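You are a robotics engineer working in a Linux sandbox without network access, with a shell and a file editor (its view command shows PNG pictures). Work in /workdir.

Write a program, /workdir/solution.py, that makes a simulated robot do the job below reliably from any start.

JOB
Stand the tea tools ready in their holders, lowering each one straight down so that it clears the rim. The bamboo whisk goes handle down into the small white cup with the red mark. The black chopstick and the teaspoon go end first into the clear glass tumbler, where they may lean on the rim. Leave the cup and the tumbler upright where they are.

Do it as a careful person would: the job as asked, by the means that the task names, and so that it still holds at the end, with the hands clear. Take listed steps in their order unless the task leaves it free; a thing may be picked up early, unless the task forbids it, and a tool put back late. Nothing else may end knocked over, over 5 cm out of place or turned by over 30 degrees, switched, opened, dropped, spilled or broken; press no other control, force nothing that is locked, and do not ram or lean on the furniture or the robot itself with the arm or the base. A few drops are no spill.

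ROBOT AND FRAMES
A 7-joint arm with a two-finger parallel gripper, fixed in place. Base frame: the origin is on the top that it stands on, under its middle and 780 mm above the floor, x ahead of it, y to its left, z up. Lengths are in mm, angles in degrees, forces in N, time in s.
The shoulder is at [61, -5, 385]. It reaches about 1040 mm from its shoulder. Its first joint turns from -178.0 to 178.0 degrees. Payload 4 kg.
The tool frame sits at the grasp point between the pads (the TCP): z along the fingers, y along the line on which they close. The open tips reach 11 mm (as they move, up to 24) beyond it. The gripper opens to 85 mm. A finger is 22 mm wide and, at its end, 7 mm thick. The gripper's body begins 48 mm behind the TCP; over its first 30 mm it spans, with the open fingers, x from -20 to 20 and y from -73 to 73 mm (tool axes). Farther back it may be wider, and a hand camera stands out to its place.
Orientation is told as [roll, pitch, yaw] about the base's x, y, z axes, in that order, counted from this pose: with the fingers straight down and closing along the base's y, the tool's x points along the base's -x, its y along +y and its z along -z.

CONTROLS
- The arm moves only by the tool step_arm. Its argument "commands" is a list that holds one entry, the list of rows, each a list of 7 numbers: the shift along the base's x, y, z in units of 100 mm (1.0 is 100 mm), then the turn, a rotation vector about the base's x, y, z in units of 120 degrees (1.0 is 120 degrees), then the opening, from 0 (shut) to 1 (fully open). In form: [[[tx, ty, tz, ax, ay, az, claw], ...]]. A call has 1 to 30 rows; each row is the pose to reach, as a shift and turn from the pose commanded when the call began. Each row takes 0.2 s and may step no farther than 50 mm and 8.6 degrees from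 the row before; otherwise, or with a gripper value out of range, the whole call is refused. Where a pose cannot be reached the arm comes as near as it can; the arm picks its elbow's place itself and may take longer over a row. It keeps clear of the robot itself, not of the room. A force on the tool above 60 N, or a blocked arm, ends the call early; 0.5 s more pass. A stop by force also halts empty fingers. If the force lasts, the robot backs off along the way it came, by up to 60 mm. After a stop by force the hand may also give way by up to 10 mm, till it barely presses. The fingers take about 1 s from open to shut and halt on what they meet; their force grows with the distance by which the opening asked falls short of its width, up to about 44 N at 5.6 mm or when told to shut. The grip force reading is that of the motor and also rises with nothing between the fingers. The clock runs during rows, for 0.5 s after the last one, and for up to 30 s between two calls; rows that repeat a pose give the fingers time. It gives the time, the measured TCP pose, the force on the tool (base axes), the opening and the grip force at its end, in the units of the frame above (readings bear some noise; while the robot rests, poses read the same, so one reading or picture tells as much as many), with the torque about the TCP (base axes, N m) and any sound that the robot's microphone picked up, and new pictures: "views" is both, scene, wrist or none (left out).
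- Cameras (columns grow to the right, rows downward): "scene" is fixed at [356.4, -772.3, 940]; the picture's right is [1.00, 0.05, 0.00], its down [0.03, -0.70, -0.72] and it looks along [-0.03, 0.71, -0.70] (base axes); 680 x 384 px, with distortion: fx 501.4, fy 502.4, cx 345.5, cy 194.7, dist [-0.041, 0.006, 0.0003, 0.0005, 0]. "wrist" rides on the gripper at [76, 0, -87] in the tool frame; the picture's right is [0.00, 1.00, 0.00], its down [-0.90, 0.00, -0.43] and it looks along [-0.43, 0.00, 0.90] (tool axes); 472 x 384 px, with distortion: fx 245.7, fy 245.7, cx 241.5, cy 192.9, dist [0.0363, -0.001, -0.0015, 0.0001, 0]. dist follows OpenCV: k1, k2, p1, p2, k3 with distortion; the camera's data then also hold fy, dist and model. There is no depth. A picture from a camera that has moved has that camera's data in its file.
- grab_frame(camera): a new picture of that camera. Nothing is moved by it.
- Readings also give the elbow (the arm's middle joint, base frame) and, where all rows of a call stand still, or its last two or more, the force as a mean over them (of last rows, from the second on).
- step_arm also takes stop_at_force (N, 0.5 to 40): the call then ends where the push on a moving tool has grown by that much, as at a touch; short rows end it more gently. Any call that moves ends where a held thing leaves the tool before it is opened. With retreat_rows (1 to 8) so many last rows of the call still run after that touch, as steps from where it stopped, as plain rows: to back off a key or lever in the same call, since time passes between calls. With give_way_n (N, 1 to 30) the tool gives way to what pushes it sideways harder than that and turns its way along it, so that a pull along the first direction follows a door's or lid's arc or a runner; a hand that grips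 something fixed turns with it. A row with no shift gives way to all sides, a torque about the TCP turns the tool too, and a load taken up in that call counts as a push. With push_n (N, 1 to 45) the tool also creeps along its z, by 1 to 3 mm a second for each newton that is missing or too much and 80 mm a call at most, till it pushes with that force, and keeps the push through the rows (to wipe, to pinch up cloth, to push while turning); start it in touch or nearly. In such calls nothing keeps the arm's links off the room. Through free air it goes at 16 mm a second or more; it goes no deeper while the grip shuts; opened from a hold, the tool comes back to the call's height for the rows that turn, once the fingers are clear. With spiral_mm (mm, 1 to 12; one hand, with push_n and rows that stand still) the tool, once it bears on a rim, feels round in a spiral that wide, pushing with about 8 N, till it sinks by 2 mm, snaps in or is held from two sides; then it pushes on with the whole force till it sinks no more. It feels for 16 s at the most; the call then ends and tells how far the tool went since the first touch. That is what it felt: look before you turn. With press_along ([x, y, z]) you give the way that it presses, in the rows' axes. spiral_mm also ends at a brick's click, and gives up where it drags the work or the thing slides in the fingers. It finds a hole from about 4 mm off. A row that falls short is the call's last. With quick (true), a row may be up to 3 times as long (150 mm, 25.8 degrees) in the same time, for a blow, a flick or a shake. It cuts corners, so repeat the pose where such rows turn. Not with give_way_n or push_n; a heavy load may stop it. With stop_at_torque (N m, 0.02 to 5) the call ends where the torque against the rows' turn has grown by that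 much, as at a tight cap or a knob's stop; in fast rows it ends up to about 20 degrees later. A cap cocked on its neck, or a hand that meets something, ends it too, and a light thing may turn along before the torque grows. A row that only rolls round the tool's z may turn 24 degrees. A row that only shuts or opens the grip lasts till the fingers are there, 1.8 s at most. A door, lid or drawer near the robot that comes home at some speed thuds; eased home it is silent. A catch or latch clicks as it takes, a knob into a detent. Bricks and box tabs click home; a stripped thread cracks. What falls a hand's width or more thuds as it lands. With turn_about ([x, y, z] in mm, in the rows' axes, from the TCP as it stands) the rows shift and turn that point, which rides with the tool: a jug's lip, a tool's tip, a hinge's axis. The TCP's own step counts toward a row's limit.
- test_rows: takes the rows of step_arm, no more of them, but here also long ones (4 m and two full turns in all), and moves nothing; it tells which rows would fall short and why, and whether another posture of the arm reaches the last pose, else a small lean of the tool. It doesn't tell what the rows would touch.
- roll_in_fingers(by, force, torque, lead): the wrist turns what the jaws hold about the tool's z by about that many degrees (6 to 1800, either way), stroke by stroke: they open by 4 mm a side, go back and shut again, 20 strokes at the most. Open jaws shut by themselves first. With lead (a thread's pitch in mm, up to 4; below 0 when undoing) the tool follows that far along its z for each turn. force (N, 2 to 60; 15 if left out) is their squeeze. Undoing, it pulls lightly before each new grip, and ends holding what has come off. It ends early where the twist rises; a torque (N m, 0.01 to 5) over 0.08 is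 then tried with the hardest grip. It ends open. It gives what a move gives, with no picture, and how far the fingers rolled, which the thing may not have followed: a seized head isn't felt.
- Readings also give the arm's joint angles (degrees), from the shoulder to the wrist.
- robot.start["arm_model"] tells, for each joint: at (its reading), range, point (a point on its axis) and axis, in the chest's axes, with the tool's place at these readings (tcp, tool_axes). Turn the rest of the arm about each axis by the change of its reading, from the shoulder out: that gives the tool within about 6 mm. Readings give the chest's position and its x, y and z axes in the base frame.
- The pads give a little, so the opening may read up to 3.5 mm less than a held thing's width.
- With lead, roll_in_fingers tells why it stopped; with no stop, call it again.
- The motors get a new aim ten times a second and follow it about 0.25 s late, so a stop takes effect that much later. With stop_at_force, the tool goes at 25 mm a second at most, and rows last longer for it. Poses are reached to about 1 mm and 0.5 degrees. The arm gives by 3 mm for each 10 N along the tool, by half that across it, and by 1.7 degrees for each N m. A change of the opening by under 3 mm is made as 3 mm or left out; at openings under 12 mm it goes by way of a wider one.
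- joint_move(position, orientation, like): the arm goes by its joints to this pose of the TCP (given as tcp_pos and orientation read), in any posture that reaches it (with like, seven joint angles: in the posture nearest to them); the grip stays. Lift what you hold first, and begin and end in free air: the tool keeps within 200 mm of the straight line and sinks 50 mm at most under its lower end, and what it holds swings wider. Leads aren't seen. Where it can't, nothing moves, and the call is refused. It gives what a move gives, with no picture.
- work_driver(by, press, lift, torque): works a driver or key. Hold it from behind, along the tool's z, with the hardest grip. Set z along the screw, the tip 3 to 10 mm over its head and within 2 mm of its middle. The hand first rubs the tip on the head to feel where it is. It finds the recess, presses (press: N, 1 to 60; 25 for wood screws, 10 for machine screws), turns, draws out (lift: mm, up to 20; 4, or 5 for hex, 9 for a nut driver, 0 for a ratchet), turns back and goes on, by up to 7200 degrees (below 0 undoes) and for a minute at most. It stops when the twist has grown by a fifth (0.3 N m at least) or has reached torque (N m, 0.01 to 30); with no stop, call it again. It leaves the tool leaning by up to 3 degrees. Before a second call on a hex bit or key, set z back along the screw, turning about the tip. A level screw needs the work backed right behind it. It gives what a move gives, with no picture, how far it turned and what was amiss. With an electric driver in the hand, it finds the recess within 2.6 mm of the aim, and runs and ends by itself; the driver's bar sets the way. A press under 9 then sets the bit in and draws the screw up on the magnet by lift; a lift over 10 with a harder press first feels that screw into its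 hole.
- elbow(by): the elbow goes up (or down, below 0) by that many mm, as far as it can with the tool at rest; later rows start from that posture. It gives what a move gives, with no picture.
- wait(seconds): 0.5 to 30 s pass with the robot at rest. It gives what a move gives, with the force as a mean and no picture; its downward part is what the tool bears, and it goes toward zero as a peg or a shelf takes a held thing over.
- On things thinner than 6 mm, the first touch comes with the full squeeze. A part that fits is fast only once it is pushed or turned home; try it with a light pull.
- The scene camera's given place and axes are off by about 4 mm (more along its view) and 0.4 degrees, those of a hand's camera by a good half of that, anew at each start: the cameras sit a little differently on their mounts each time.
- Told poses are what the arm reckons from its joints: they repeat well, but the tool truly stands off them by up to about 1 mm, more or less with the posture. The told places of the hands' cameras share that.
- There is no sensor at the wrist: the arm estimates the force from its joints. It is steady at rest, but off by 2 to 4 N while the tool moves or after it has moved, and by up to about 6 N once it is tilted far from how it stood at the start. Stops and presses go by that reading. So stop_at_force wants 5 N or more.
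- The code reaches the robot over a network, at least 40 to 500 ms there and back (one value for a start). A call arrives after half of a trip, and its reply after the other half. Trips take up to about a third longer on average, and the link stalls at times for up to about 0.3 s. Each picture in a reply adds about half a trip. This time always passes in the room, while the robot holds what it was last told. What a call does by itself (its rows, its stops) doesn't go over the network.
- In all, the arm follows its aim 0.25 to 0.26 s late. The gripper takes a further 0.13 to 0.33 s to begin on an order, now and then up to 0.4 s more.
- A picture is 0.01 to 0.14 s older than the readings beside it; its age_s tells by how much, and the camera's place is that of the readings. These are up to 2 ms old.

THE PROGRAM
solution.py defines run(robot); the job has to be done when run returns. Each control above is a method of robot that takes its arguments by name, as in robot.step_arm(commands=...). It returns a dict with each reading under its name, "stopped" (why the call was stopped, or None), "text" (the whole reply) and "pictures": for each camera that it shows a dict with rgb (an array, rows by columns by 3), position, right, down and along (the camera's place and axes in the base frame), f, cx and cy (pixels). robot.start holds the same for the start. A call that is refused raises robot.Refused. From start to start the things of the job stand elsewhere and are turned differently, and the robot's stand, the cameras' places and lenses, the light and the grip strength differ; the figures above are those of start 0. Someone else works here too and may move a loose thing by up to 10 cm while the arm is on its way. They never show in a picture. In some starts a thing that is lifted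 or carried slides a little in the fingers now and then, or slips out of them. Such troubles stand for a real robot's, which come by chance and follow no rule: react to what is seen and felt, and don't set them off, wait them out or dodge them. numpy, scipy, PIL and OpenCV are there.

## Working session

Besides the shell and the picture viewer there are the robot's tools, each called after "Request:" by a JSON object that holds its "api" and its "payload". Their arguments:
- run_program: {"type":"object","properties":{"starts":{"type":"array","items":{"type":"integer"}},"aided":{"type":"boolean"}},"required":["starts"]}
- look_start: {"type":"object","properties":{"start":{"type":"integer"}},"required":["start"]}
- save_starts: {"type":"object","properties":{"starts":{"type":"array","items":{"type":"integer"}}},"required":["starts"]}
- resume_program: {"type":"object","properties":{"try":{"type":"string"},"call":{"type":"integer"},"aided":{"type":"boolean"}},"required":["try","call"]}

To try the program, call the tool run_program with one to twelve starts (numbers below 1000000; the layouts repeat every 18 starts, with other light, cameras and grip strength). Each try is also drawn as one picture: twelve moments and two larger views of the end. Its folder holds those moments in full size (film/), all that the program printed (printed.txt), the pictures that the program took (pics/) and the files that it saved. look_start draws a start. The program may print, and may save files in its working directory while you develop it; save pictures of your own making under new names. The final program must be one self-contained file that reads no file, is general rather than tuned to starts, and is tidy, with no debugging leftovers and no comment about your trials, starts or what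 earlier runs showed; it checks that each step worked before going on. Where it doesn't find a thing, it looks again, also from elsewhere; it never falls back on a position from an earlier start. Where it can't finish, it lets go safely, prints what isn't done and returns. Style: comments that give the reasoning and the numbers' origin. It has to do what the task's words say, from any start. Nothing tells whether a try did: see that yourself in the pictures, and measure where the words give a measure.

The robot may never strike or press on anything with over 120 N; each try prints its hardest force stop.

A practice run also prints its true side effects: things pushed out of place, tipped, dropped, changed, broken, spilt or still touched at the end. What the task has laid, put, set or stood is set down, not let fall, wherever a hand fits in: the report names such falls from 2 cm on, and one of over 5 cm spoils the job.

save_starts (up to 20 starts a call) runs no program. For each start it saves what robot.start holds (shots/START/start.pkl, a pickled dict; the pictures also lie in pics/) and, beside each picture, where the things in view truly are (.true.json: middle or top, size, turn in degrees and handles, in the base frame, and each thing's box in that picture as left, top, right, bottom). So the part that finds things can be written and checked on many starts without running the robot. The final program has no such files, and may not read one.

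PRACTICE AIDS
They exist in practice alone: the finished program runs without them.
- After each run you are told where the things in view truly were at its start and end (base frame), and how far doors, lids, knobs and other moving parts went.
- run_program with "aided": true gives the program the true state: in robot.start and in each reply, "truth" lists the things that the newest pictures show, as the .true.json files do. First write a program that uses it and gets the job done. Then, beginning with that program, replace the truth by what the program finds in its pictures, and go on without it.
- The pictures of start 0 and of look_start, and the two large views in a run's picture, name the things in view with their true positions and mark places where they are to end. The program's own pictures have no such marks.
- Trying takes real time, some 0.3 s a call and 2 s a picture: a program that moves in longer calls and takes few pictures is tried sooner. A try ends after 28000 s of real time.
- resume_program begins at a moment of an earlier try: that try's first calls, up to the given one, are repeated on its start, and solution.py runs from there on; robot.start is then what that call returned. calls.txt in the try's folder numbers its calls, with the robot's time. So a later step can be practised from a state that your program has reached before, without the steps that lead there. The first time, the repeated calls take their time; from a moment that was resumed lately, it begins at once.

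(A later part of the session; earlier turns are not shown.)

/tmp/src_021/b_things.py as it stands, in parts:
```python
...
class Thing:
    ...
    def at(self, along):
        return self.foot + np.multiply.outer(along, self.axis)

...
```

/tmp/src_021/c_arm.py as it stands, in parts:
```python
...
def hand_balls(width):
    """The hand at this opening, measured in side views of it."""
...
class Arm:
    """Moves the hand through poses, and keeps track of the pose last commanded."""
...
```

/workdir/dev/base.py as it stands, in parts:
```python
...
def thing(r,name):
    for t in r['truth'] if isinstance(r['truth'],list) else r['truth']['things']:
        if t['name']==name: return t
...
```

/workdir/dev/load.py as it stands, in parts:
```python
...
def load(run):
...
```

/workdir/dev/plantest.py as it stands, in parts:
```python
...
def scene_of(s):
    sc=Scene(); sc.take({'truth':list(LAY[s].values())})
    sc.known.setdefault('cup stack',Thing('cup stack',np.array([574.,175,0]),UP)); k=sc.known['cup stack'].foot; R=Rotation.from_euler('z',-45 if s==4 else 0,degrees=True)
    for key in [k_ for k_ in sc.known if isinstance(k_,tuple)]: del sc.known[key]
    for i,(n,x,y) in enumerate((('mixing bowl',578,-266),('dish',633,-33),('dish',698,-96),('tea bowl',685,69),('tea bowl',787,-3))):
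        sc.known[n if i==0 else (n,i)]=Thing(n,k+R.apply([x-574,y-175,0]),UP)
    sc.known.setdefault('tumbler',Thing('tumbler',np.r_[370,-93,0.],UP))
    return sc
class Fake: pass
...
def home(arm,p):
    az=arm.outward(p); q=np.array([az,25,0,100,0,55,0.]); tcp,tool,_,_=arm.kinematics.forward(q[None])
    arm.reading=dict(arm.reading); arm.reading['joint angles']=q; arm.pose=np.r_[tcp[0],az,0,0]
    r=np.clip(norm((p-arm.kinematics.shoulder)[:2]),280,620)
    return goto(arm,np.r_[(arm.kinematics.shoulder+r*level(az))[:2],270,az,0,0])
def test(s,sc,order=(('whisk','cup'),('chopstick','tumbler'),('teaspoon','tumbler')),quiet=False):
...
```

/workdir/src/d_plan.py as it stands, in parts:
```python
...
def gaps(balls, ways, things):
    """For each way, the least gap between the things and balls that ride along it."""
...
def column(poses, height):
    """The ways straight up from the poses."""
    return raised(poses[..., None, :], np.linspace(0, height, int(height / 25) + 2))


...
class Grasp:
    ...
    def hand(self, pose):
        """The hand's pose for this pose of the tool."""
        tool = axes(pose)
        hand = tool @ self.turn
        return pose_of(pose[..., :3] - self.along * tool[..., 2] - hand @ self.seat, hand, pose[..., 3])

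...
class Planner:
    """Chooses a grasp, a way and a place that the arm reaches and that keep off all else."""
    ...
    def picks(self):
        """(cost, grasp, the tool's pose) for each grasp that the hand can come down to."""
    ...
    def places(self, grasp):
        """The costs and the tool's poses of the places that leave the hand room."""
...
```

```bash
cd /workdir; cat src/g_look.py; cat dev/plantest.py dev/stub.py dev/pt.sh dev/plantest2.py; cat solution.py | head -40
```

```text
# ---------------------------------------------------------------- looking around

CAMERA = np.array([76.0, 0.0, -87.0])  # the hand camera's place in the hand's axes
# How many there are of each vessel, the largest first, as a small rim is easily seen within a large thing.
VESSELS = {"mixing bowl": 1, "cup stack": 1, "tea bowl": 2, "tumbler": 1, "dish": 2, "cup": 1}
# Scores that a chance fit hardly ever reaches, and scores that a true one hardly ever stays under.
SURE = {"cup": 0.55, "tumbler": 0.55, "whisk": 0.24, "chopstick": 0.3, "teaspoon": 0.2}
FAINT = {"cup": 0.35, "tumbler": 0.35, "whisk": 0.11, "chopstick": 0.15, "teaspoon": 0.11}


class Scene:
    """What is where, as far as the hand camera has shown."""

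    def __init__(self, arm):
        self.arm = arm
        self.mount = np.zeros(6)
        self.grid = counter_grid((480, 0), 640, 2)  # all that the arm reaches ahead of it
        self.inland = np.zeros(self.grid.shape[:2])  # distance from the counter's edge
        self.sweep, self.obstacles, self.known = [], [], {}

    def things(self):
        return [*self.obstacles, *self.known.values()]

    def vessels(self, but=None):
        return [thing for thing in self.things() if thing.name in VESSELS and thing.name != but]

    def on_counter(self, points, margin=25):
        cells = np.moveaxis((points - self.grid[0, 0])[..., :2], -1, 0) / spacing(self.grid)
        return ndimage.map_coordinates(self.inland, cells, order=0) > margin

    def off_work(self, points):
        """How far the points are from the line between the two holders."""
        one, other = (self.known[name].foot[:2] for name in FLOORS)
        offset, line = points[..., :2] - one, other - one
        return norm(offset - ramp(offset @ line, 0, line @ line)[..., None] * line)

    def free_spots(self, things, near):
        """Four spots near this point, and apart from each other, with room to lay the whisk down."""
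        spots = counter_grid(near, 260, 20).reshape(-1, 3)
        room = np.min([thing.distance(spots + height * UP) for thing in things for height in (10, 50, 90)], 0)
        merits = room * self.on_counter(spots, 80) - norm(spots - near) / 10
        for _ in range(4):
            best = spots[merits.argmax()]
            yield best
            merits[norm(spots - best) < 50] = -np.inf

    def view(self):
        tcp, tool = self.arm.measured
        fingers = hand_balls(round(self.arm.reading["opening"]))
        fingers = fingers[fingers[:, 2] > -80]
        view = View(self.arm.robot.grab_frame(camera="wrist")["pictures"]["wrist"])
        view.remount(self.mount)
        circle = level(np.arange(0, 360, 30)) @ view.axes.T
        return view.without(tcp + tool @ ball[:3] + (ball[3] + 3) * circle for ball in fingers)

    def view_from(self, poses):
        """A list with the view from the first of these poses that the arm gets to, if any."""
        for pose in poses:
            with suppress(Setback):
                self.arm.raise_elbow()
                self.arm.travel(pose)
                return [self.view()]
        return []

    def survey(self):
        """Sweep the counter, true up the camera, and note where all things most likely are.

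        The way back is higher, to take in tall and far things, and the hand is turned about on it,
        which turns the camera's error about as well and so lays it open.
        """
        arm, self.sweep = self.arm, []
        side = 1 if arm.joints[6] > 0 else -1
        for sense, radius, height, count in ((side, 440, 330, 7), (-side, 520, 420, 6)):
            for azimuth in sense * np.linspace(62, -62, count):
                place = (arm.kinematics.shoulder + radius * level(azimuth))[:2]
                self.sweep += self.view_from([np.r_[place, height, azimuth + 90 * sense, 0, 0]])
        if not self.sweep:
            raise Setback("the arm does not get to look around")
        error = mount_error(self.sweep, self.grid)
        self.mount += error
        for view in self.sweep:
            view.remount(error)

        self.obstacles = []
        for name, count in VESSELS.items():
            for score, thing in itertools.islice(rim_fits(self.sweep, name, self.grid, self.vessels()), count):
                if name in FLOORS:
                    self.known.setdefault(name, thing)
                elif score > 0.3:
                    self.obstacles.append(thing)
        self.map_counter()
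        for name in HOLDERS:
            if name not in self.known:
                self.known[name] = self.fits(self.sweep, name, self.grid)[0][1]

    def map_counter(self):
        """The counter is what has the hue of wood and is well lit; wood below it is at most 0.4 as bright."""
        light = averaged(view.sample(view.rgb[..., 0] * (view.hue < 0.2), self.grid) for view in self.sweep)
        counter = light > 0.4 * np.percentile(light, 95)
        for thing in self.vessels():
            counter |= thing.beside(self.grid) < 0
        counter = ndimage.binary_fill_holes(ndimage.binary_closing(counter, iterations=8))
        inside, outside = map(ndimage.distance_transform_edt, (counter, ~counter))
        self.inland = (inside - outside) * spacing(self.grid)

    def decoys(self, name):
        """The bodies to blank out when looking for a tool, as they hide it or could pass for a part of it."""
        yield from (thing.hull(1) for thing in self.obstacles)
        if name == "whisk":
            yield from self.known["cup"].rim(5)  # as large as the crown
        if name == "teaspoon":
            yield self.known["chopstick"].hull(1)  # as thin and dark as the handle

    def fits(self, views, name, grid):
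        """(score, thing) for the places over this grid where the views may show it, best first."""
        if name in VESSELS:
            return list(itertools.islice(rim_fits(views, name, grid, self.vessels(but=name)), 4))
        allowed = np.all([self.on_counter(grid, -OUTLINES[name][-1][1]), self.off_work(grid) < 300,
                          *[thing.beside(grid) > -10 for thing in self.vessels()]], 0)
        fits, holder = [], self.known[HOLDERS[name]]
        views = [view.without(self.decoys(name)) for view in views]
        # Within the glass the spoon mirrors the wood all round it, and cannot be made out.
        if name != "teaspoon" and holder.beside(grid[50:-50, 50:-50]).min() < 0:
            fits += best_fits(views, name, *places_in_holder(name, holder), [], free=True)
        for places in places_on_counter(views, name, grid, allowed):
            fits += best_fits(views, name, *places, self.vessels(), free=False)
        return sorted(fits, key=lambda fit: -fit[0])

    def viewpoints(self, target, eyes):
        """Poses to look at the target from, best first: in the open, and away from earlier eyes."""
        arm = self.arm
        around, out, turn, tilt = np.array(list(itertools.product(
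            range(0, 360, 30), (110, 190), range(-80, 81, 40), (0, 25)))).T
        eye = target * [1, 1, 0] + out[:, None] * level(around) + 360 * UP
        poses = np.c_[eye, arm.outward(eye) + turn, tilt, 0 * tilt]
        poses = shifted(poses, -axes(poses) @ CAMERA)
        # The picture's middle, above the fingers, lies from 0 to 32 degrees back and 22 aside.
        ahead, aside, depth = np.einsum("nij,ni->jn", axes(poses), target - eye)
        framed = (ahead < 0.02 * depth) & (ahead > -0.62 * depth) & (abs(aside) < 0.4 * depth)
        # Walls are not mapped, so the hand stays where the sweep goes or over the work itself.
        parts = carried(np.array([0 * UP, CAMERA, -WRIST * UP]), poses)
        framed &= np.all((norm(parts[..., :2]) < 580) | (self.off_work(parts) < 130), 1)
        poses, eye, out = poses[framed], eye[framed], out[framed]
        if not framed.any():
            return poses
        sights, blockers = np.linspace(target, eye, 30), [thing for thing in self.vessels() if thing.beside(target) > 0]
        clear = np.min([np.full(len(eye), FAR)] + [thing.distance(sights).min(0) for thing in blockers], 0)
        apart = np.min([np.full(len(eye), 180)] + [norm(eye - earlier) for earlier in eyes], 0)
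        costs = (penalty(clear, 0, 45) + penalty(apart, 0, 180) + out / 40 + abs(poses - arm.pose)[:, 3:].sum(1) / 100
                 + penalty(arm.crossings(poses)[2], LEAST_ROOM, GOOD_ROOM))
        return poses[np.argsort(costs)[:np.isfinite(costs).sum()]]

    def look_for(self, guess):
        """(score, thing) for the best fit within 200 of the guess, in close views from three sides."""
        for _ in range(2):  # a thing that shows off to one side gets a look of its own
            target, views = np.minimum(guess.middle, [np.inf, np.inf, 70]), []
            for _ in range(3):
                views += self.view_from(self.viewpoints(target, [view.eye for view in views])[:6])
            score, guess = self.fits(views, guess.name, counter_grid(target, 200, 2))[0] if views else (0, guess)
            LOG("look", guess.name, score, guess)
            if score < FAINT[guess.name] or norm((guess.middle - target)[:2]) < 70:
                break
        return score, guess

    def guesses(self, name):
        """Where to look for a thing: where it should be, and then wherever a new sweep suggests."""
        yield self.known[name]
        self.survey()
        for _, thing in self.fits(self.sweep, name, self.grid)[:4]:
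            yield thing

    def locate(self, name):
        """Find the thing as it is now. A faint fit will do where it was expected, or if a search finds no better."""
        expected, finds = self.known[name], []
        for guess in self.guesses(name):
            score, found = self.look_for(guess)
            finds += [(score, found)] * int(score >= FAINT[name])
            agrees = norm(found.middle - expected.middle) < 10 and found.axis @ expected.axis > 0.98
            if score >= (FAINT if agrees else SURE)[name]:
                break
            # A spoon that left the hand in the glass is still there if it lies nowhere near.
            if name == "teaspoon" and guess.stands_in(self.known["tumbler"]):
                return guess
        if not finds:
            raise Setback(f"the {name} is nowhere to be seen")
        self.known[name] = max(finds, key=lambda find: find[0])[1]
        return self.known[name]


import json,sys
exec(''.join(open(f).read() for f in('src/a_head.py','src/b_things.py','src/c_arm.py','src/d_plan.py','dev/stub.py')))
LAY=pickle.load(open('dev/layouts.pkl','rb'))
def scene_of(s):
    sc=Scene(); sc.take({'truth':list(LAY[s].values())})
    sc.known.setdefault('cup stack',Thing('cup stack',np.array([574.,175,0]),UP)); k=sc.known['cup stack'].foot; R=Rotation.from_euler('z',-45 if s==4 else 0,degrees=True)
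    for key in [k_ for k_ in sc.known if isinstance(k_,tuple)]: del sc.known[key]
    for i,(n,x,y) in enumerate((('mixing bowl',578,-266),('dish',633,-33),('dish',698,-96),('tea bowl',685,69),('tea bowl',787,-3))):
        sc.known[n if i==0 else (n,i)]=Thing(n,k+R.apply([x-574,y-175,0]),UP)
    sc.known.setdefault('tumbler',Thing('tumbler',np.r_[370,-93,0.],UP))
    return sc
class Fake: pass
def goto(arm,*poses):
    q,room=arm.kinematics.follow(arm.joints,way(arm.pose,*poses)[None]); arm.reading=dict(arm.reading); arm.reading['joint angles']=q[0]; arm.pose=poses[-1]; return room[0]
def home(arm,p):
    az=arm.outward(p); q=np.array([az,25,0,100,0,55,0.]); tcp,tool,_,_=arm.kinematics.forward(q[None])
    arm.reading=dict(arm.reading); arm.reading['joint angles']=q; arm.pose=np.r_[tcp[0],az,0,0]
    r=np.clip(norm((p-arm.kinematics.shoulder)[:2]),280,620)
    return goto(arm,np.r_[(arm.kinematics.shoulder+r*level(az))[:2],270,az,0,0])
def test(s,sc,order=(('whisk','cup'),('chopstick','tumbler'),('teaspoon','tumbler')),quiet=False):
    r=Fake(); r.start=pickle.load(open(f'shots/0/start.pkl','rb')); arm=Arm(r); out=[]
    for name,holder in order:
        tool=sc.known[name]; room=home(arm,tool.middle); t0=time.time()
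        pl=Planner(arm,sc,tool,sc.known[holder],Counter())
        try: p=pl.plan()
        except Setback as e: print(s,name,e,len(list(pl.picks())),time.time()-t0); out.append(np.inf); del sc.known[name]; continue
        t1=time.time()-t0; g=p.grasp; st=p.route[0]; out.append(p.cost)
        hand=g.hand(st); r1=goto(arm,*arm.crossings(hand[None])[0][0],hand)
        r2=goto(arm,*g.hand(way(*p.route,p.down,p.final))); hb=hand_balls(g.spread); fin=g.held(g.hand(p.final)); up=fin.axis*np.sign(fin.axis[2])
        if not quiet or p.cost>quiet: print(f"{s:2d} {name:9s} flip {int(g.thing.flipped)} along {g.along:3.0f} pick {np.round(hand[3:]).astype(int)} gap {gaps(hb,column(hand,150),pl.things):.0f} room {r1:.0f} | cost {p.cost:.1f} h {p.down[3]:.0f} off {norm(p.down[:2]-pl.holder.foot[:2]):.0f} toolgap {gaps(g.thing.balls,column(p.down,80),pl.others):.0f} lean {np.degrees(np.arccos(up[2])):.0f}>{bearing(up):.0f} top {p.route[:,2].max():.0f} gap {gaps(hb,g.hand(p.route[2:]),pl.things):.0f},{gaps(hb,g.hand(p.down)[None],pl.things):.0f},{gaps(hb,g.leaving(g.hand(p.final)),pl.things):.0f} room {r2:.0f} t {t1:.1f}")
        sc.known[name]=fin
        if name=='chopstick':
            d=level(bearing(up)); h=pl.holder; f=h.at(14)-30*d; th=Thing(name,f,unit(h.at(92)+34*d-f),g.thing.flipped); sc.known[name]=th.other_way() if th.flipped else th
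    return out
if __name__=='__main__':
  for s in map(int,sys.argv[1:]): test(s,scene_of(s))
import pickle, time
NAMES={'bamboo whisk':'whisk','teaspoon':'teaspoon','chopstick':'chopstick','small cup':'cup','sake cup':'cup','tumbler':'tumbler','plastic cup':'cup stack','steel mixing bowl':'mixing bowl','tea bowl':'tea bowl','small dish':'dish'}
def from_truth(t):
    n=NAMES.get(t['name'])
    if not n: return None
    c=np.array(t.get('centre',t.get('top')),float)
    if n in('chopstick','teaspoon'):
        ax=-level(t['yaw']); L=OUTLINES[n][-1][0]
        return Thing(n,np.r_[(c-ax*L/2)[:2],RESTING[n]],ax)
    if n=='whisk' and t['tilt']>150: return Thing(n,np.r_[c[:2],108],-UP)
    if n=='whisk' and t['tilt']>50: return None
    return Thing(n,np.r_[c[:2],0],UP)
class Logger:
    def __init__(s,robot): s.robot=robot; s.start=robot.start; s.Refused=robot.Refused; s.log=[dict(robot.start,call='start',tag='start')]; s.tag=''; s.state=robot.start
    def __getattr__(s,name):
        def f(**kw):
            r=getattr(s.robot,name)(**kw)
            if 'tcp_pos' in r: s.state=r
            e={k:v for k,v in s.state.items() if k not in('pictures','truth')}; e.update(r); e.update(call=name,tag=s.tag,kw=kw)
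            e['pictures']={c:{k:v for k,v in p.items() if k!='rgb'} for c,p in r.get('pictures',{}).items()}
            s.log.append(e)
            return r
        return f
    def save(s):
        s.log[0]['pictures']={c:{k:v for k,v in p.items() if k!='rgb'} for c,p in s.start['pictures'].items()}
        pickle.dump(s.log,open('log.pkl','wb'))
class Scene:
    def __init__(s): s.known={}
    def take(s,r):
        for t in r.get('truth',[]):
            th=from_truth(t)
            if th is None: continue
            if th.name in('chopstick','teaspoon','whisk') and t['foot_top_z'][0]>8: continue
            key=th.name if th.name not in('dish','tea bowl') else (th.name,round(th.foot[0]/20),round(th.foot[1]/20))
            s.known[key]=th
    def things(s): return list(s.known.values())
    def on_counter(s,p,margin=25):
        b=s.known['mixing bowl'].foot; k=s.known['cup stack'].foot; R=Rotation.from_euler('z',bearing(k-b)-90.5,degrees=True).as_matrix()
        q=(p-k)@R+[574,175,0]
        return ndimage.map_coordinates(INL[1],np.moveaxis((q-INL[0])[...,:2],-1,0)/2,order=0)>margin
    def free_spots(self, things, near):
        """Four spots near this point, and apart from each other, with room to lay the whisk down."""
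        spots = counter_grid(near, 260, 20).reshape(-1, 3)
        room = np.min([thing.distance(spots + height * UP) for thing in things for height in (10, 50, 90)], 0)
        merits = room * self.on_counter(spots, 80) - norm(spots - near) / 10
        for _ in range(4):
            best = spots[merits.argmax()]
            yield best
            merits[norm(spots - best) < 50] = -np.inf

INL=pickle.load(open('/workdir/dev/inland.pkl','rb'))
def counter_grid(centre, span, step):
    x, y = np.mgrid[-span:span + 1:step, -span:span + 1:step]
    return np.dstack([x + centre[0], y + centre[1], 0 * x])
cd /workdir; export OMP_NUM_THREADS=1 OPENBLAS_NUM_THREADS=1
python3 dev/plantest.py $(seq 0 8) > dev/o1.txt 2>&1 & python3 dev/plantest.py $(seq 9 17) > dev/o2.txt 2>&1; wait; cat dev/o1.txt dev/o2.txt | grep -E "clear|Error|line"
for n in whisk chopstick teaspoon; do echo $n $(cat dev/o1.txt dev/o2.txt | grep $n | grep -o "cost [0-9]*" | cut -c6- | xargs); done
"""planner on shoved tools: plantest2.py kind seed n"""
import sys
exec(open('dev/plantest.py').read().split("if __name__")[0])
def shoved(s,kind,rnd):
    sc=scene_of(s); name=kind if kind in HOLDERS else 'whisk'; t=sc.known[name]; cup=sc.known['cup']
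    if name!='whisk': sc.known['whisk']=Thing('whisk',cup.at(5),UP)
    if name=='teaspoon':
        d=level(rnd.uniform(0,360)); h=sc.known['tumbler']; f=h.at(14)-30*d; sc.known['chopstick']=Thing('chopstick',f,unit(h.at(92)+34*d-f))
    for _ in range(200):
        m=t.middle*[1,1,0]+rnd.uniform(30,100)*level(rnd.uniform(0,360)); h=rnd.uniform(0,360)
        w={'up':Thing(name,m,UP),'inv':Thing(name,m+108*UP,-UP),'lying':lying_whisk(m,h),'lean':Thing(name,cup.at(10.5)-12*level(h),np.cos(.56)*UP+np.sin(.56)*level(h))}.get(kind) or Thing(name,m-t.length/2*level(h)+RESTING[name]*UP,level(h))
        a=np.linspace(0,w.length,30)
        if kind=='lean' or (sc.on_counter(w.at(a)).all() and min((o.distance(w.at(a))-w.radius(a)).min() for o in sc.things() if o is not t)>MARGIN): break
    sc.known[name]=w; return sc,name
MARGIN=5
if __name__=='__main__':
  for kind in sys.argv[1].split(','):
    out=[]; t0=time.time()
    for i in range(int(sys.argv[2]),int(sys.argv[3])):
        sc,name=shoved(i%18,kind,np.random.default_rng(i)); w=sc.known[name]; a=np.linspace(0,w.length,30); near=min(((o.distance(w.at(a))-w.radius(a)).min().round(),o.name) for o in sc.things() if o is not w and not(kind=='lean' and o.name=='cup'))
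        c=test(i,sc,((name,HOLDERS[name]),),quiet=99)[0]; out.append(c)
        if c==np.inf: print('   ',w.middle.round(),round(bearing(w.axis)),*near)
    print(kind,'fail',np.isinf(out).sum(),'of',len(out),np.sort(out)[[len(out)//2,-len(out)//5]].round(),f"{(time.time()-t0)/len(out):.1f}s")
import numpy as np, cv2
def run(robot):
    r=robot.step_arm(commands=[[[0,0,.05*k,0,0,0,0] for k in range(1,4)]],views='wrist'); ims=[]
    for k in range(4):
        ims.append(r['pictures']['wrist']['rgb'][110:300,190:290,::-1]); w=robot.wait(seconds=20); print(w['time'],w['opening'],w['gripper_force'])
        r=robot.grab_frame(camera='wrist')
    cv2.imwrite('creep.png',cv2.resize(np.hstack(ims+[cv2.absdiff(ims[0],ims[-1])*4]),None,fx=3,fy=3))
```

Request:
{"api": "resume_program", "payload": {"try": "020_start142", "call": 272}}

```text
start 142: the program ran to its end; ended at 498 s after 9 calls; force stops 0; side effects: teaspoon is still touched; picture: runs/023_start142/film.png
truly, at the start (base frame, mm): bamboo whisk middle [503.0, 99.0, 54.0], turned 3.0 degrees; sake cup top [640.0, 301.0, 5.0], turned -44.0 degrees; teaspoon middle [451.0, -42.0, 7.0], turned -24.0 degrees; chopstick middle [339.0, -28.0, 4.0], turned -135.0 degrees; plastic cup middle [574.0, 175.0, 146.0], turned -135.0 degrees; plastic cup middle [574.0, 175.0, 141.0], turned -135.0 degrees; plastic cup middle [574.0, 175.0, 136.0], turned -135.0 degrees; plastic cup middle [574.0, 175.0, 131.0], turned -135.0 degrees; plastic cup middle [574.0, 175.0, 126.0], turned -135.0 degrees; plastic cup middle [574.0, 175.0, 121.0], turned -135.0 degrees; plastic cup middle [574.0, 175.0, 116.0], turned -135.0 degrees; plastic cup middle [574.0, 175.0, 111.0], turned -135.0 degrees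; plastic cup middle [574.0, 175.0, 106.0], turned -135.0 degrees; plastic cup middle [574.0, 175.0, 101.0], turned -135.0 degrees; plastic cup middle [574.0, 175.0, 96.0], turned -135.0 degrees; plastic cup middle [574.0, 175.0, 92.0], turned -135.0 degrees
truly, at the end (base frame, mm): bamboo whisk middle [640.0, 300.0, 59.0], turned 27.0 degrees; sake cup top [640.0, 301.0, 5.0], turned -44.0 degrees; teaspoon middle [450.0, -44.0, 22.0], turned -24.0 degrees; chopstick middle [314.0, -131.0, 102.0], turned -30.0 degrees; tumbler middle [350.0, -151.0, 46.0], turned 60.0 degrees; small dish middle [633.0, -33.0, 12.0], turned -65.0 degrees; plastic cup middle [574.0, 175.0, 62.0], turned -135.0 degrees; plastic cup middle [574.0, 175.0, 57.0], turned -135.0 degrees; plastic cup middle [574.0, 175.0, 67.0], turned -135.0 degrees; plastic cup middle [574.0, 175.0, 52.0], turned -135.0 degrees; plastic cup middle [574.0, 175.0, 72.0], turned -135.0 degrees; plastic cup middle [574.0, 175.0, 77.0], turned -135.0 degrees; plastic cup middle [574.0, 175.0, 82.0], turned -135.0 degrees; plastic cup middle [574.0, 175.0, 87.0], turned -135.0 degrees; plastic cup middle [574.0, 175.0, 92.0], turned -135.0 degrees; plastic cup middle [574.0, 175.0, 96.0], turned -135.0 degrees
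433.5 8.5 33.2
454.8 8.5 33.1
476.1 8.5 32.5
497.4 8.5 32.8
```

View /workdir/runs/023_start142/creep.png

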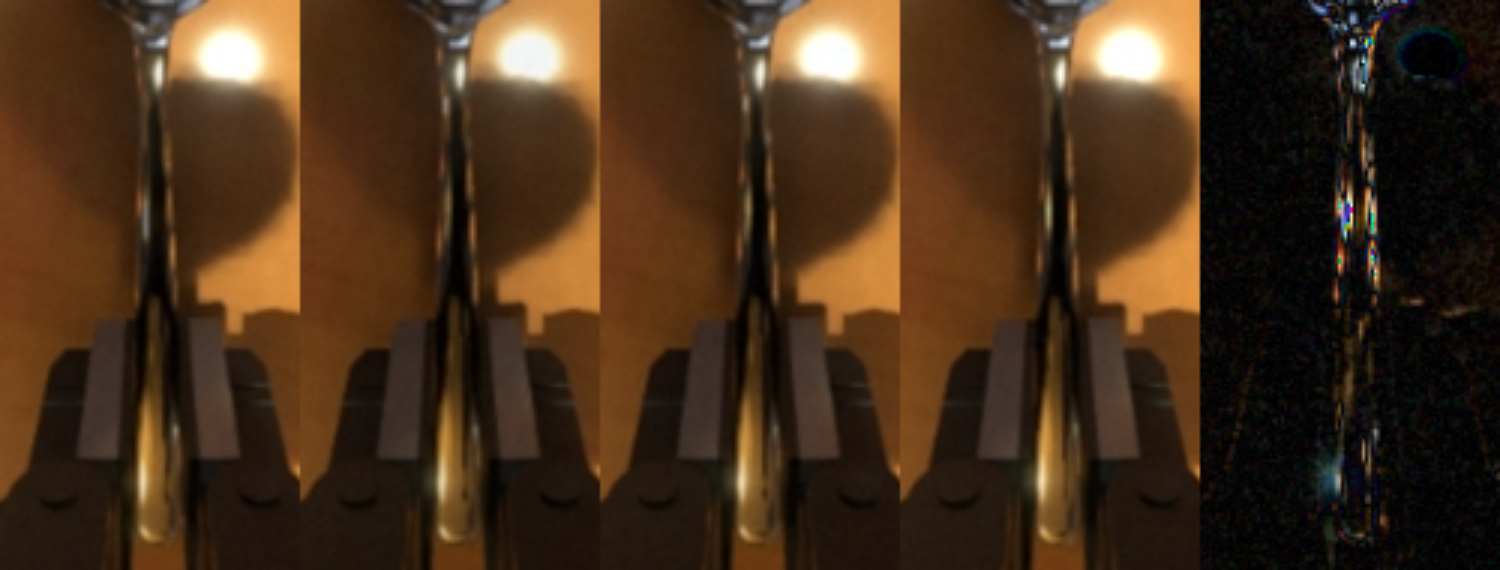

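```bash
cd /workdir; cp dev/final_021.py solution.py; sh dev/pt.sh; cat dev/o1.txt dev/o2.txt | grep teaspoon
```

```text
5 teaspoon there is no clear way to take it to its place 24 1.0459778308868408
whisk 0 0 3 9 3 3 3 7 8 5 3 3 2 18 4 2 6 6
chopstick 3 2 4 3 4 3 3 3 5 3 3 5 4 5 2 3 4 3
teaspoon 12 12 13 15 10 18 12 10 12 13 10 10 16 7 10 13 12
 0 teaspoon  flip 0 along 104 pick [-135   10    0] gap 25 room 44 | cost 12.5 h -120 off 17 toolgap 10 lean 0>60 top 136 gap 25,15,15 room 19 t 1.9
 1 teaspoon  flip 0 along 104 pick [-37  10   0] gap 25 room 15 | cost 12.1 h -120 off 17 toolgap 10 lean 0>60 top 116 gap 25,15,15 room 15 t 2.4
 2 teaspoon  flip 0 along 104 pick [170  20   0] gap 25 room 20 | cost 13.4 h -120 off 17 toolgap 10 lean 10>60 top 136 gap 25,20,12 room 20 t 3.0
 3 teaspoon  flip 1 along  80 pick [-58  40   0] gap 25 room 14 | cost 15.5 h -135 off 17 toolgap 10 lean 0>-135 top 136 gap 25,12,12 room 14 t 1.4
 4 teaspoon  flip 0 along 104 pick [-180   20    0] gap 20 room 38 | cost 10.7 h -150 off 17 toolgap 10 lean 10>30 top 136 gap 25,20,12 room 28 t 2.0
5 teaspoon there is no clear way to take it to its place 24 1.0459778308868408
 6 teaspoon  flip 0 along 104 pick [-42  10   0] gap 19 room 8 | cost 18.1 h -120 off 17 toolgap 10 lean 0>60 top 136 gap 25,15,15 room 8 t 1.9
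 7 teaspoon  flip 0 along 104 pick [-135   10    0] gap 25 room 44 | cost 12.5 h -120 off 17 toolgap 10 lean 0>60 top 136 gap 25,15,15 room 24 t 1.7
 8 teaspoon  flip 0 along 104 pick [-135   20    0] gap 20 room 39 | cost 10.7 h -120 off 17 toolgap 9 lean 10>60 top 136 gap 25,20,12 room 25 t 1.8
 9 teaspoon  flip 0 along 104 pick [-122   10    0] gap 25 room 44 | cost 12.3 h -120 off 17 toolgap 10 lean 0>60 top 136 gap 25,15,15 room 25 t 1.9
10 teaspoon  flip 0 along 104 pick [44 10  0] gap 21 room 31 | cost 13.1 h -135 off 17 toolgap 7 lean 0>45 top 116 gap 25,15,15 room 22 t 1.7
11 teaspoon  flip 0 along 104 pick [-117   20    0] gap 25 room 37 | cost 10.3 h -120 off 17 toolgap 9 lean 10>60 top 136 gap 25,20,12 room 26 t 1.8
12 teaspoon  flip 0 along  92 pick [-122   40    0] gap 12 room 32 | cost 10.2 h -90 off 17 toolgap 10 lean 0>-90 top 136 gap 25,16,16 room 29 t 1.0
13 teaspoon  flip 1 along  80 pick [-25  50   0] gap 13 room 29 | cost 16.5 h -105 off 17 toolgap 9 lean 0>-105 top 116 gap 25,14,14 room 23 t 2.0
14 teaspoon  flip 0 along  92 pick [-66  30   0] gap 25 room 22 | cost 7.3 h -120 off 17 toolgap 10 lean 0>125 top 116 gap 25,16,16 room 22 t 2.4
15 teaspoon  flip 0 along 104 pick [-135   20    0] gap 20 room 39 | cost 10.7 h -120 off 17 toolgap 10 lean 10>60 top 136 gap 25,20,12 room 20 t 1.8
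16 teaspoon  flip 0 along 104 pick [-24  10   0] gap 25 room 12 | cost 13.3 h -120 off 17 toolgap 10 lean 0>60 top 116 gap 25,15,15 room 12 t 2.0
17 teaspoon  flip 0 along 104 pick [-135   10    0] gap 25 room 44 | cost 12.5 h -120 off 17 toolgap 10 lean 0>60 top 136 gap 25,15,15 room 22 t 1.7
```

```bash
cd /workdir; export OMP_NUM_THREADS=1 OPENBLAS_NUM_THREADS=1; cat > dev/t150.py <<'E'
exec(open('dev/plantest.py').read().split("if __name__")[0])
sc=scene_of(5); test(5,sc,(('whisk','cup'),('chopstick','tumbler')))
r=Fake(); r.start=pickle.load(open(f'shots/0/start.pkl','rb')); arm=Arm(r)
tool=sc.known['teaspoon']; home(arm,tool.middle); pl=Planner(arm,sc,tool,sc.known['tumbler'],Counter())
print(tool, tool.at(140), sc.known['chopstick'])
for c,g,st in sorted(pl.picks(),key=lambda p:p[0]):
    h=g.hand(st); print(round(c,1),g.thing.flipped,g.along,g.bend,h.round(),gaps(hand_balls(g.spread),column(h,150),pl.things).round(1),[(t.name,gaps(hand_balls(g.spread),column(h,150),[t]).round()) for t in pl.things if gaps(hand_balls(g.spread),column(h,150),[t])<20],pl.places(g)[0].min().round(1))
E
python3 dev/t150.py
```

```text
 5 whisk     flip 0 along  95 pick [-80 -10   0] gap 19 room 34 | cost 3.0 h -80 off 0 toolgap 47 lean 0>100 top 89 gap 23,25,25 room 25 t 0.8
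 5 chopstick flip 0 along 160 pick [-135   30    0] gap 19 room 15 | cost 3.7 h -120 off 9 toolgap 72 lean 35>150 top 116 gap 25,25,25 room 16 t 2.3
Thing(name='teaspoon', foot=array([ 475.49747468, -161.49747468,    6.        ]), axis=array([-0.70710678,  0.70710678,  0.        ]), flipped=False) [376.50252532 -62.50252532   6.        ] Thing(name='chopstick', foot=array([ 380.98076211, -170.        ,   14.        ]), axis=array([-0.5493343 ,  0.31715831,  0.77307337]), flipped=False)
10.8 False 80 -40 [405. -89.  24. -45.  50.  -5.] 8.1 [('tumbler', np.float64(8.0))] 4.3
11.3 False 92 -40 [396. -80.  24. -45.  50.  -5.] 14.1 [('tumbler', np.float64(14.0))] 3.1
13.2 False 92 -50 [400. -84.  25. -45.  40.  -5.] 10.0 [('tumbler', np.float64(10.0))] 3.3
16.2 False 68 -40 [413. -97.  24. -45.  50.  -5.] 3.0 [('tumbler', np.float64(3.0))] 8.9
16.2 False 80 -40 [404. -90.  24. -45.  50.  -0.] 5.0 [('tumbler', np.float64(5.0))] 4.3
16.5 False 80 -40 [406. -88.  24. -45.  50. -10.] 12.4 [('tumbler', np.float64(12.0))] 4.3
17.1 False 68 -40 [415. -96.  24. -45.  50. -10.] 6.6 [('tumbler', np.float64(7.0))] 8.9
17.1 False 92 50 [400. -84.  25. 135. -40.   5.] 10.0 [('tumbler', np.float64(10.0))] 3.3
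19.2 False 80 -50 [410. -91.  25. -45.  40. -10.] 7.0 [('tumbler', np.float64(7.0))] 5.3
22.7 False 68 -40 [416. -95.  23. -45.  50. -15.] 11.1 [('tumbler', np.float64(11.0))] 8.9
23.1 False 80 50 [410. -91.  25. 135. -40.  10.] 7.0 [('tumbler', np.float64(7.0))] 5.1
23.4 True 68 -80 [ 431. -109.   25.  135.   10.   15.] 8.9 [('mixing bowl', np.float64(9.0)), ('tumbler', np.float64(9.0))] inf
24.4 False 68 -50 [419. -98.  25. -45.  40. -15.] 7.1 [('tumbler', np.float64(7.0))] inf
25.1 True 80 -90 [ 436. -116.   23.  135.   -0.   15.] 6.9 [('mixing bowl', np.float64(19.0)), ('tumbler', np.float64(7.0))] inf
27.6 False 68 -60 [ 423. -101.   26.  -45.   30.  -15.] 3.4 [('tumbler', np.float64(3.0))] inf
28.0 False 68 -70 [ 426. -104.   26.  -45.   20.  -15.] 3.0 [('tumbler', np.float64(3.0))] inf
28.3 False 68 50 [419. -98.  25. 135. -40.  15.] 7.1 [('tumbler', np.float64(7.0))] inf
28.7 False 68 -90 [ 431. -110.   23.  -45.    0.  -15.] 4.0 [('mixing bowl', np.float64(4.0)), ('tumbler', np.float64(5.0))] inf
29.2 True 68 -90 [ 428. -107.   23.  135.   -0.   15.] 4.1 [('tumbler', np.float64(4.0))] inf
30.1 True 80 90 [ 436. -116.   23.  -45.    0.  -15.] 4.0 [('mixing bowl', np.float64(4.0)), ('tumbler', np.float64(7.0))] inf
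31.2 True 68 90 [ 428. -107.   23.  -45.    0.  -15.] 4.1 [('mixing bowl', np.float64(5.0)), ('tumbler', np.float64(4.0))] inf
31.5 False 68 60 [ 423. -101.   26.  135.  -30.   15.] 3.4 [('tumbler', np.float64(3.0))] inf
31.6 False 68 90 [ 431. -110.   23.  135.   -0.   15.] 5.0 [('tumbler', np.float64(5.0))] inf
31.9 False 68 70 [ 426. -104.   26.  135.  -20.   15.] 3.0 [('tumbler', np.float64(3.0))] inf
```

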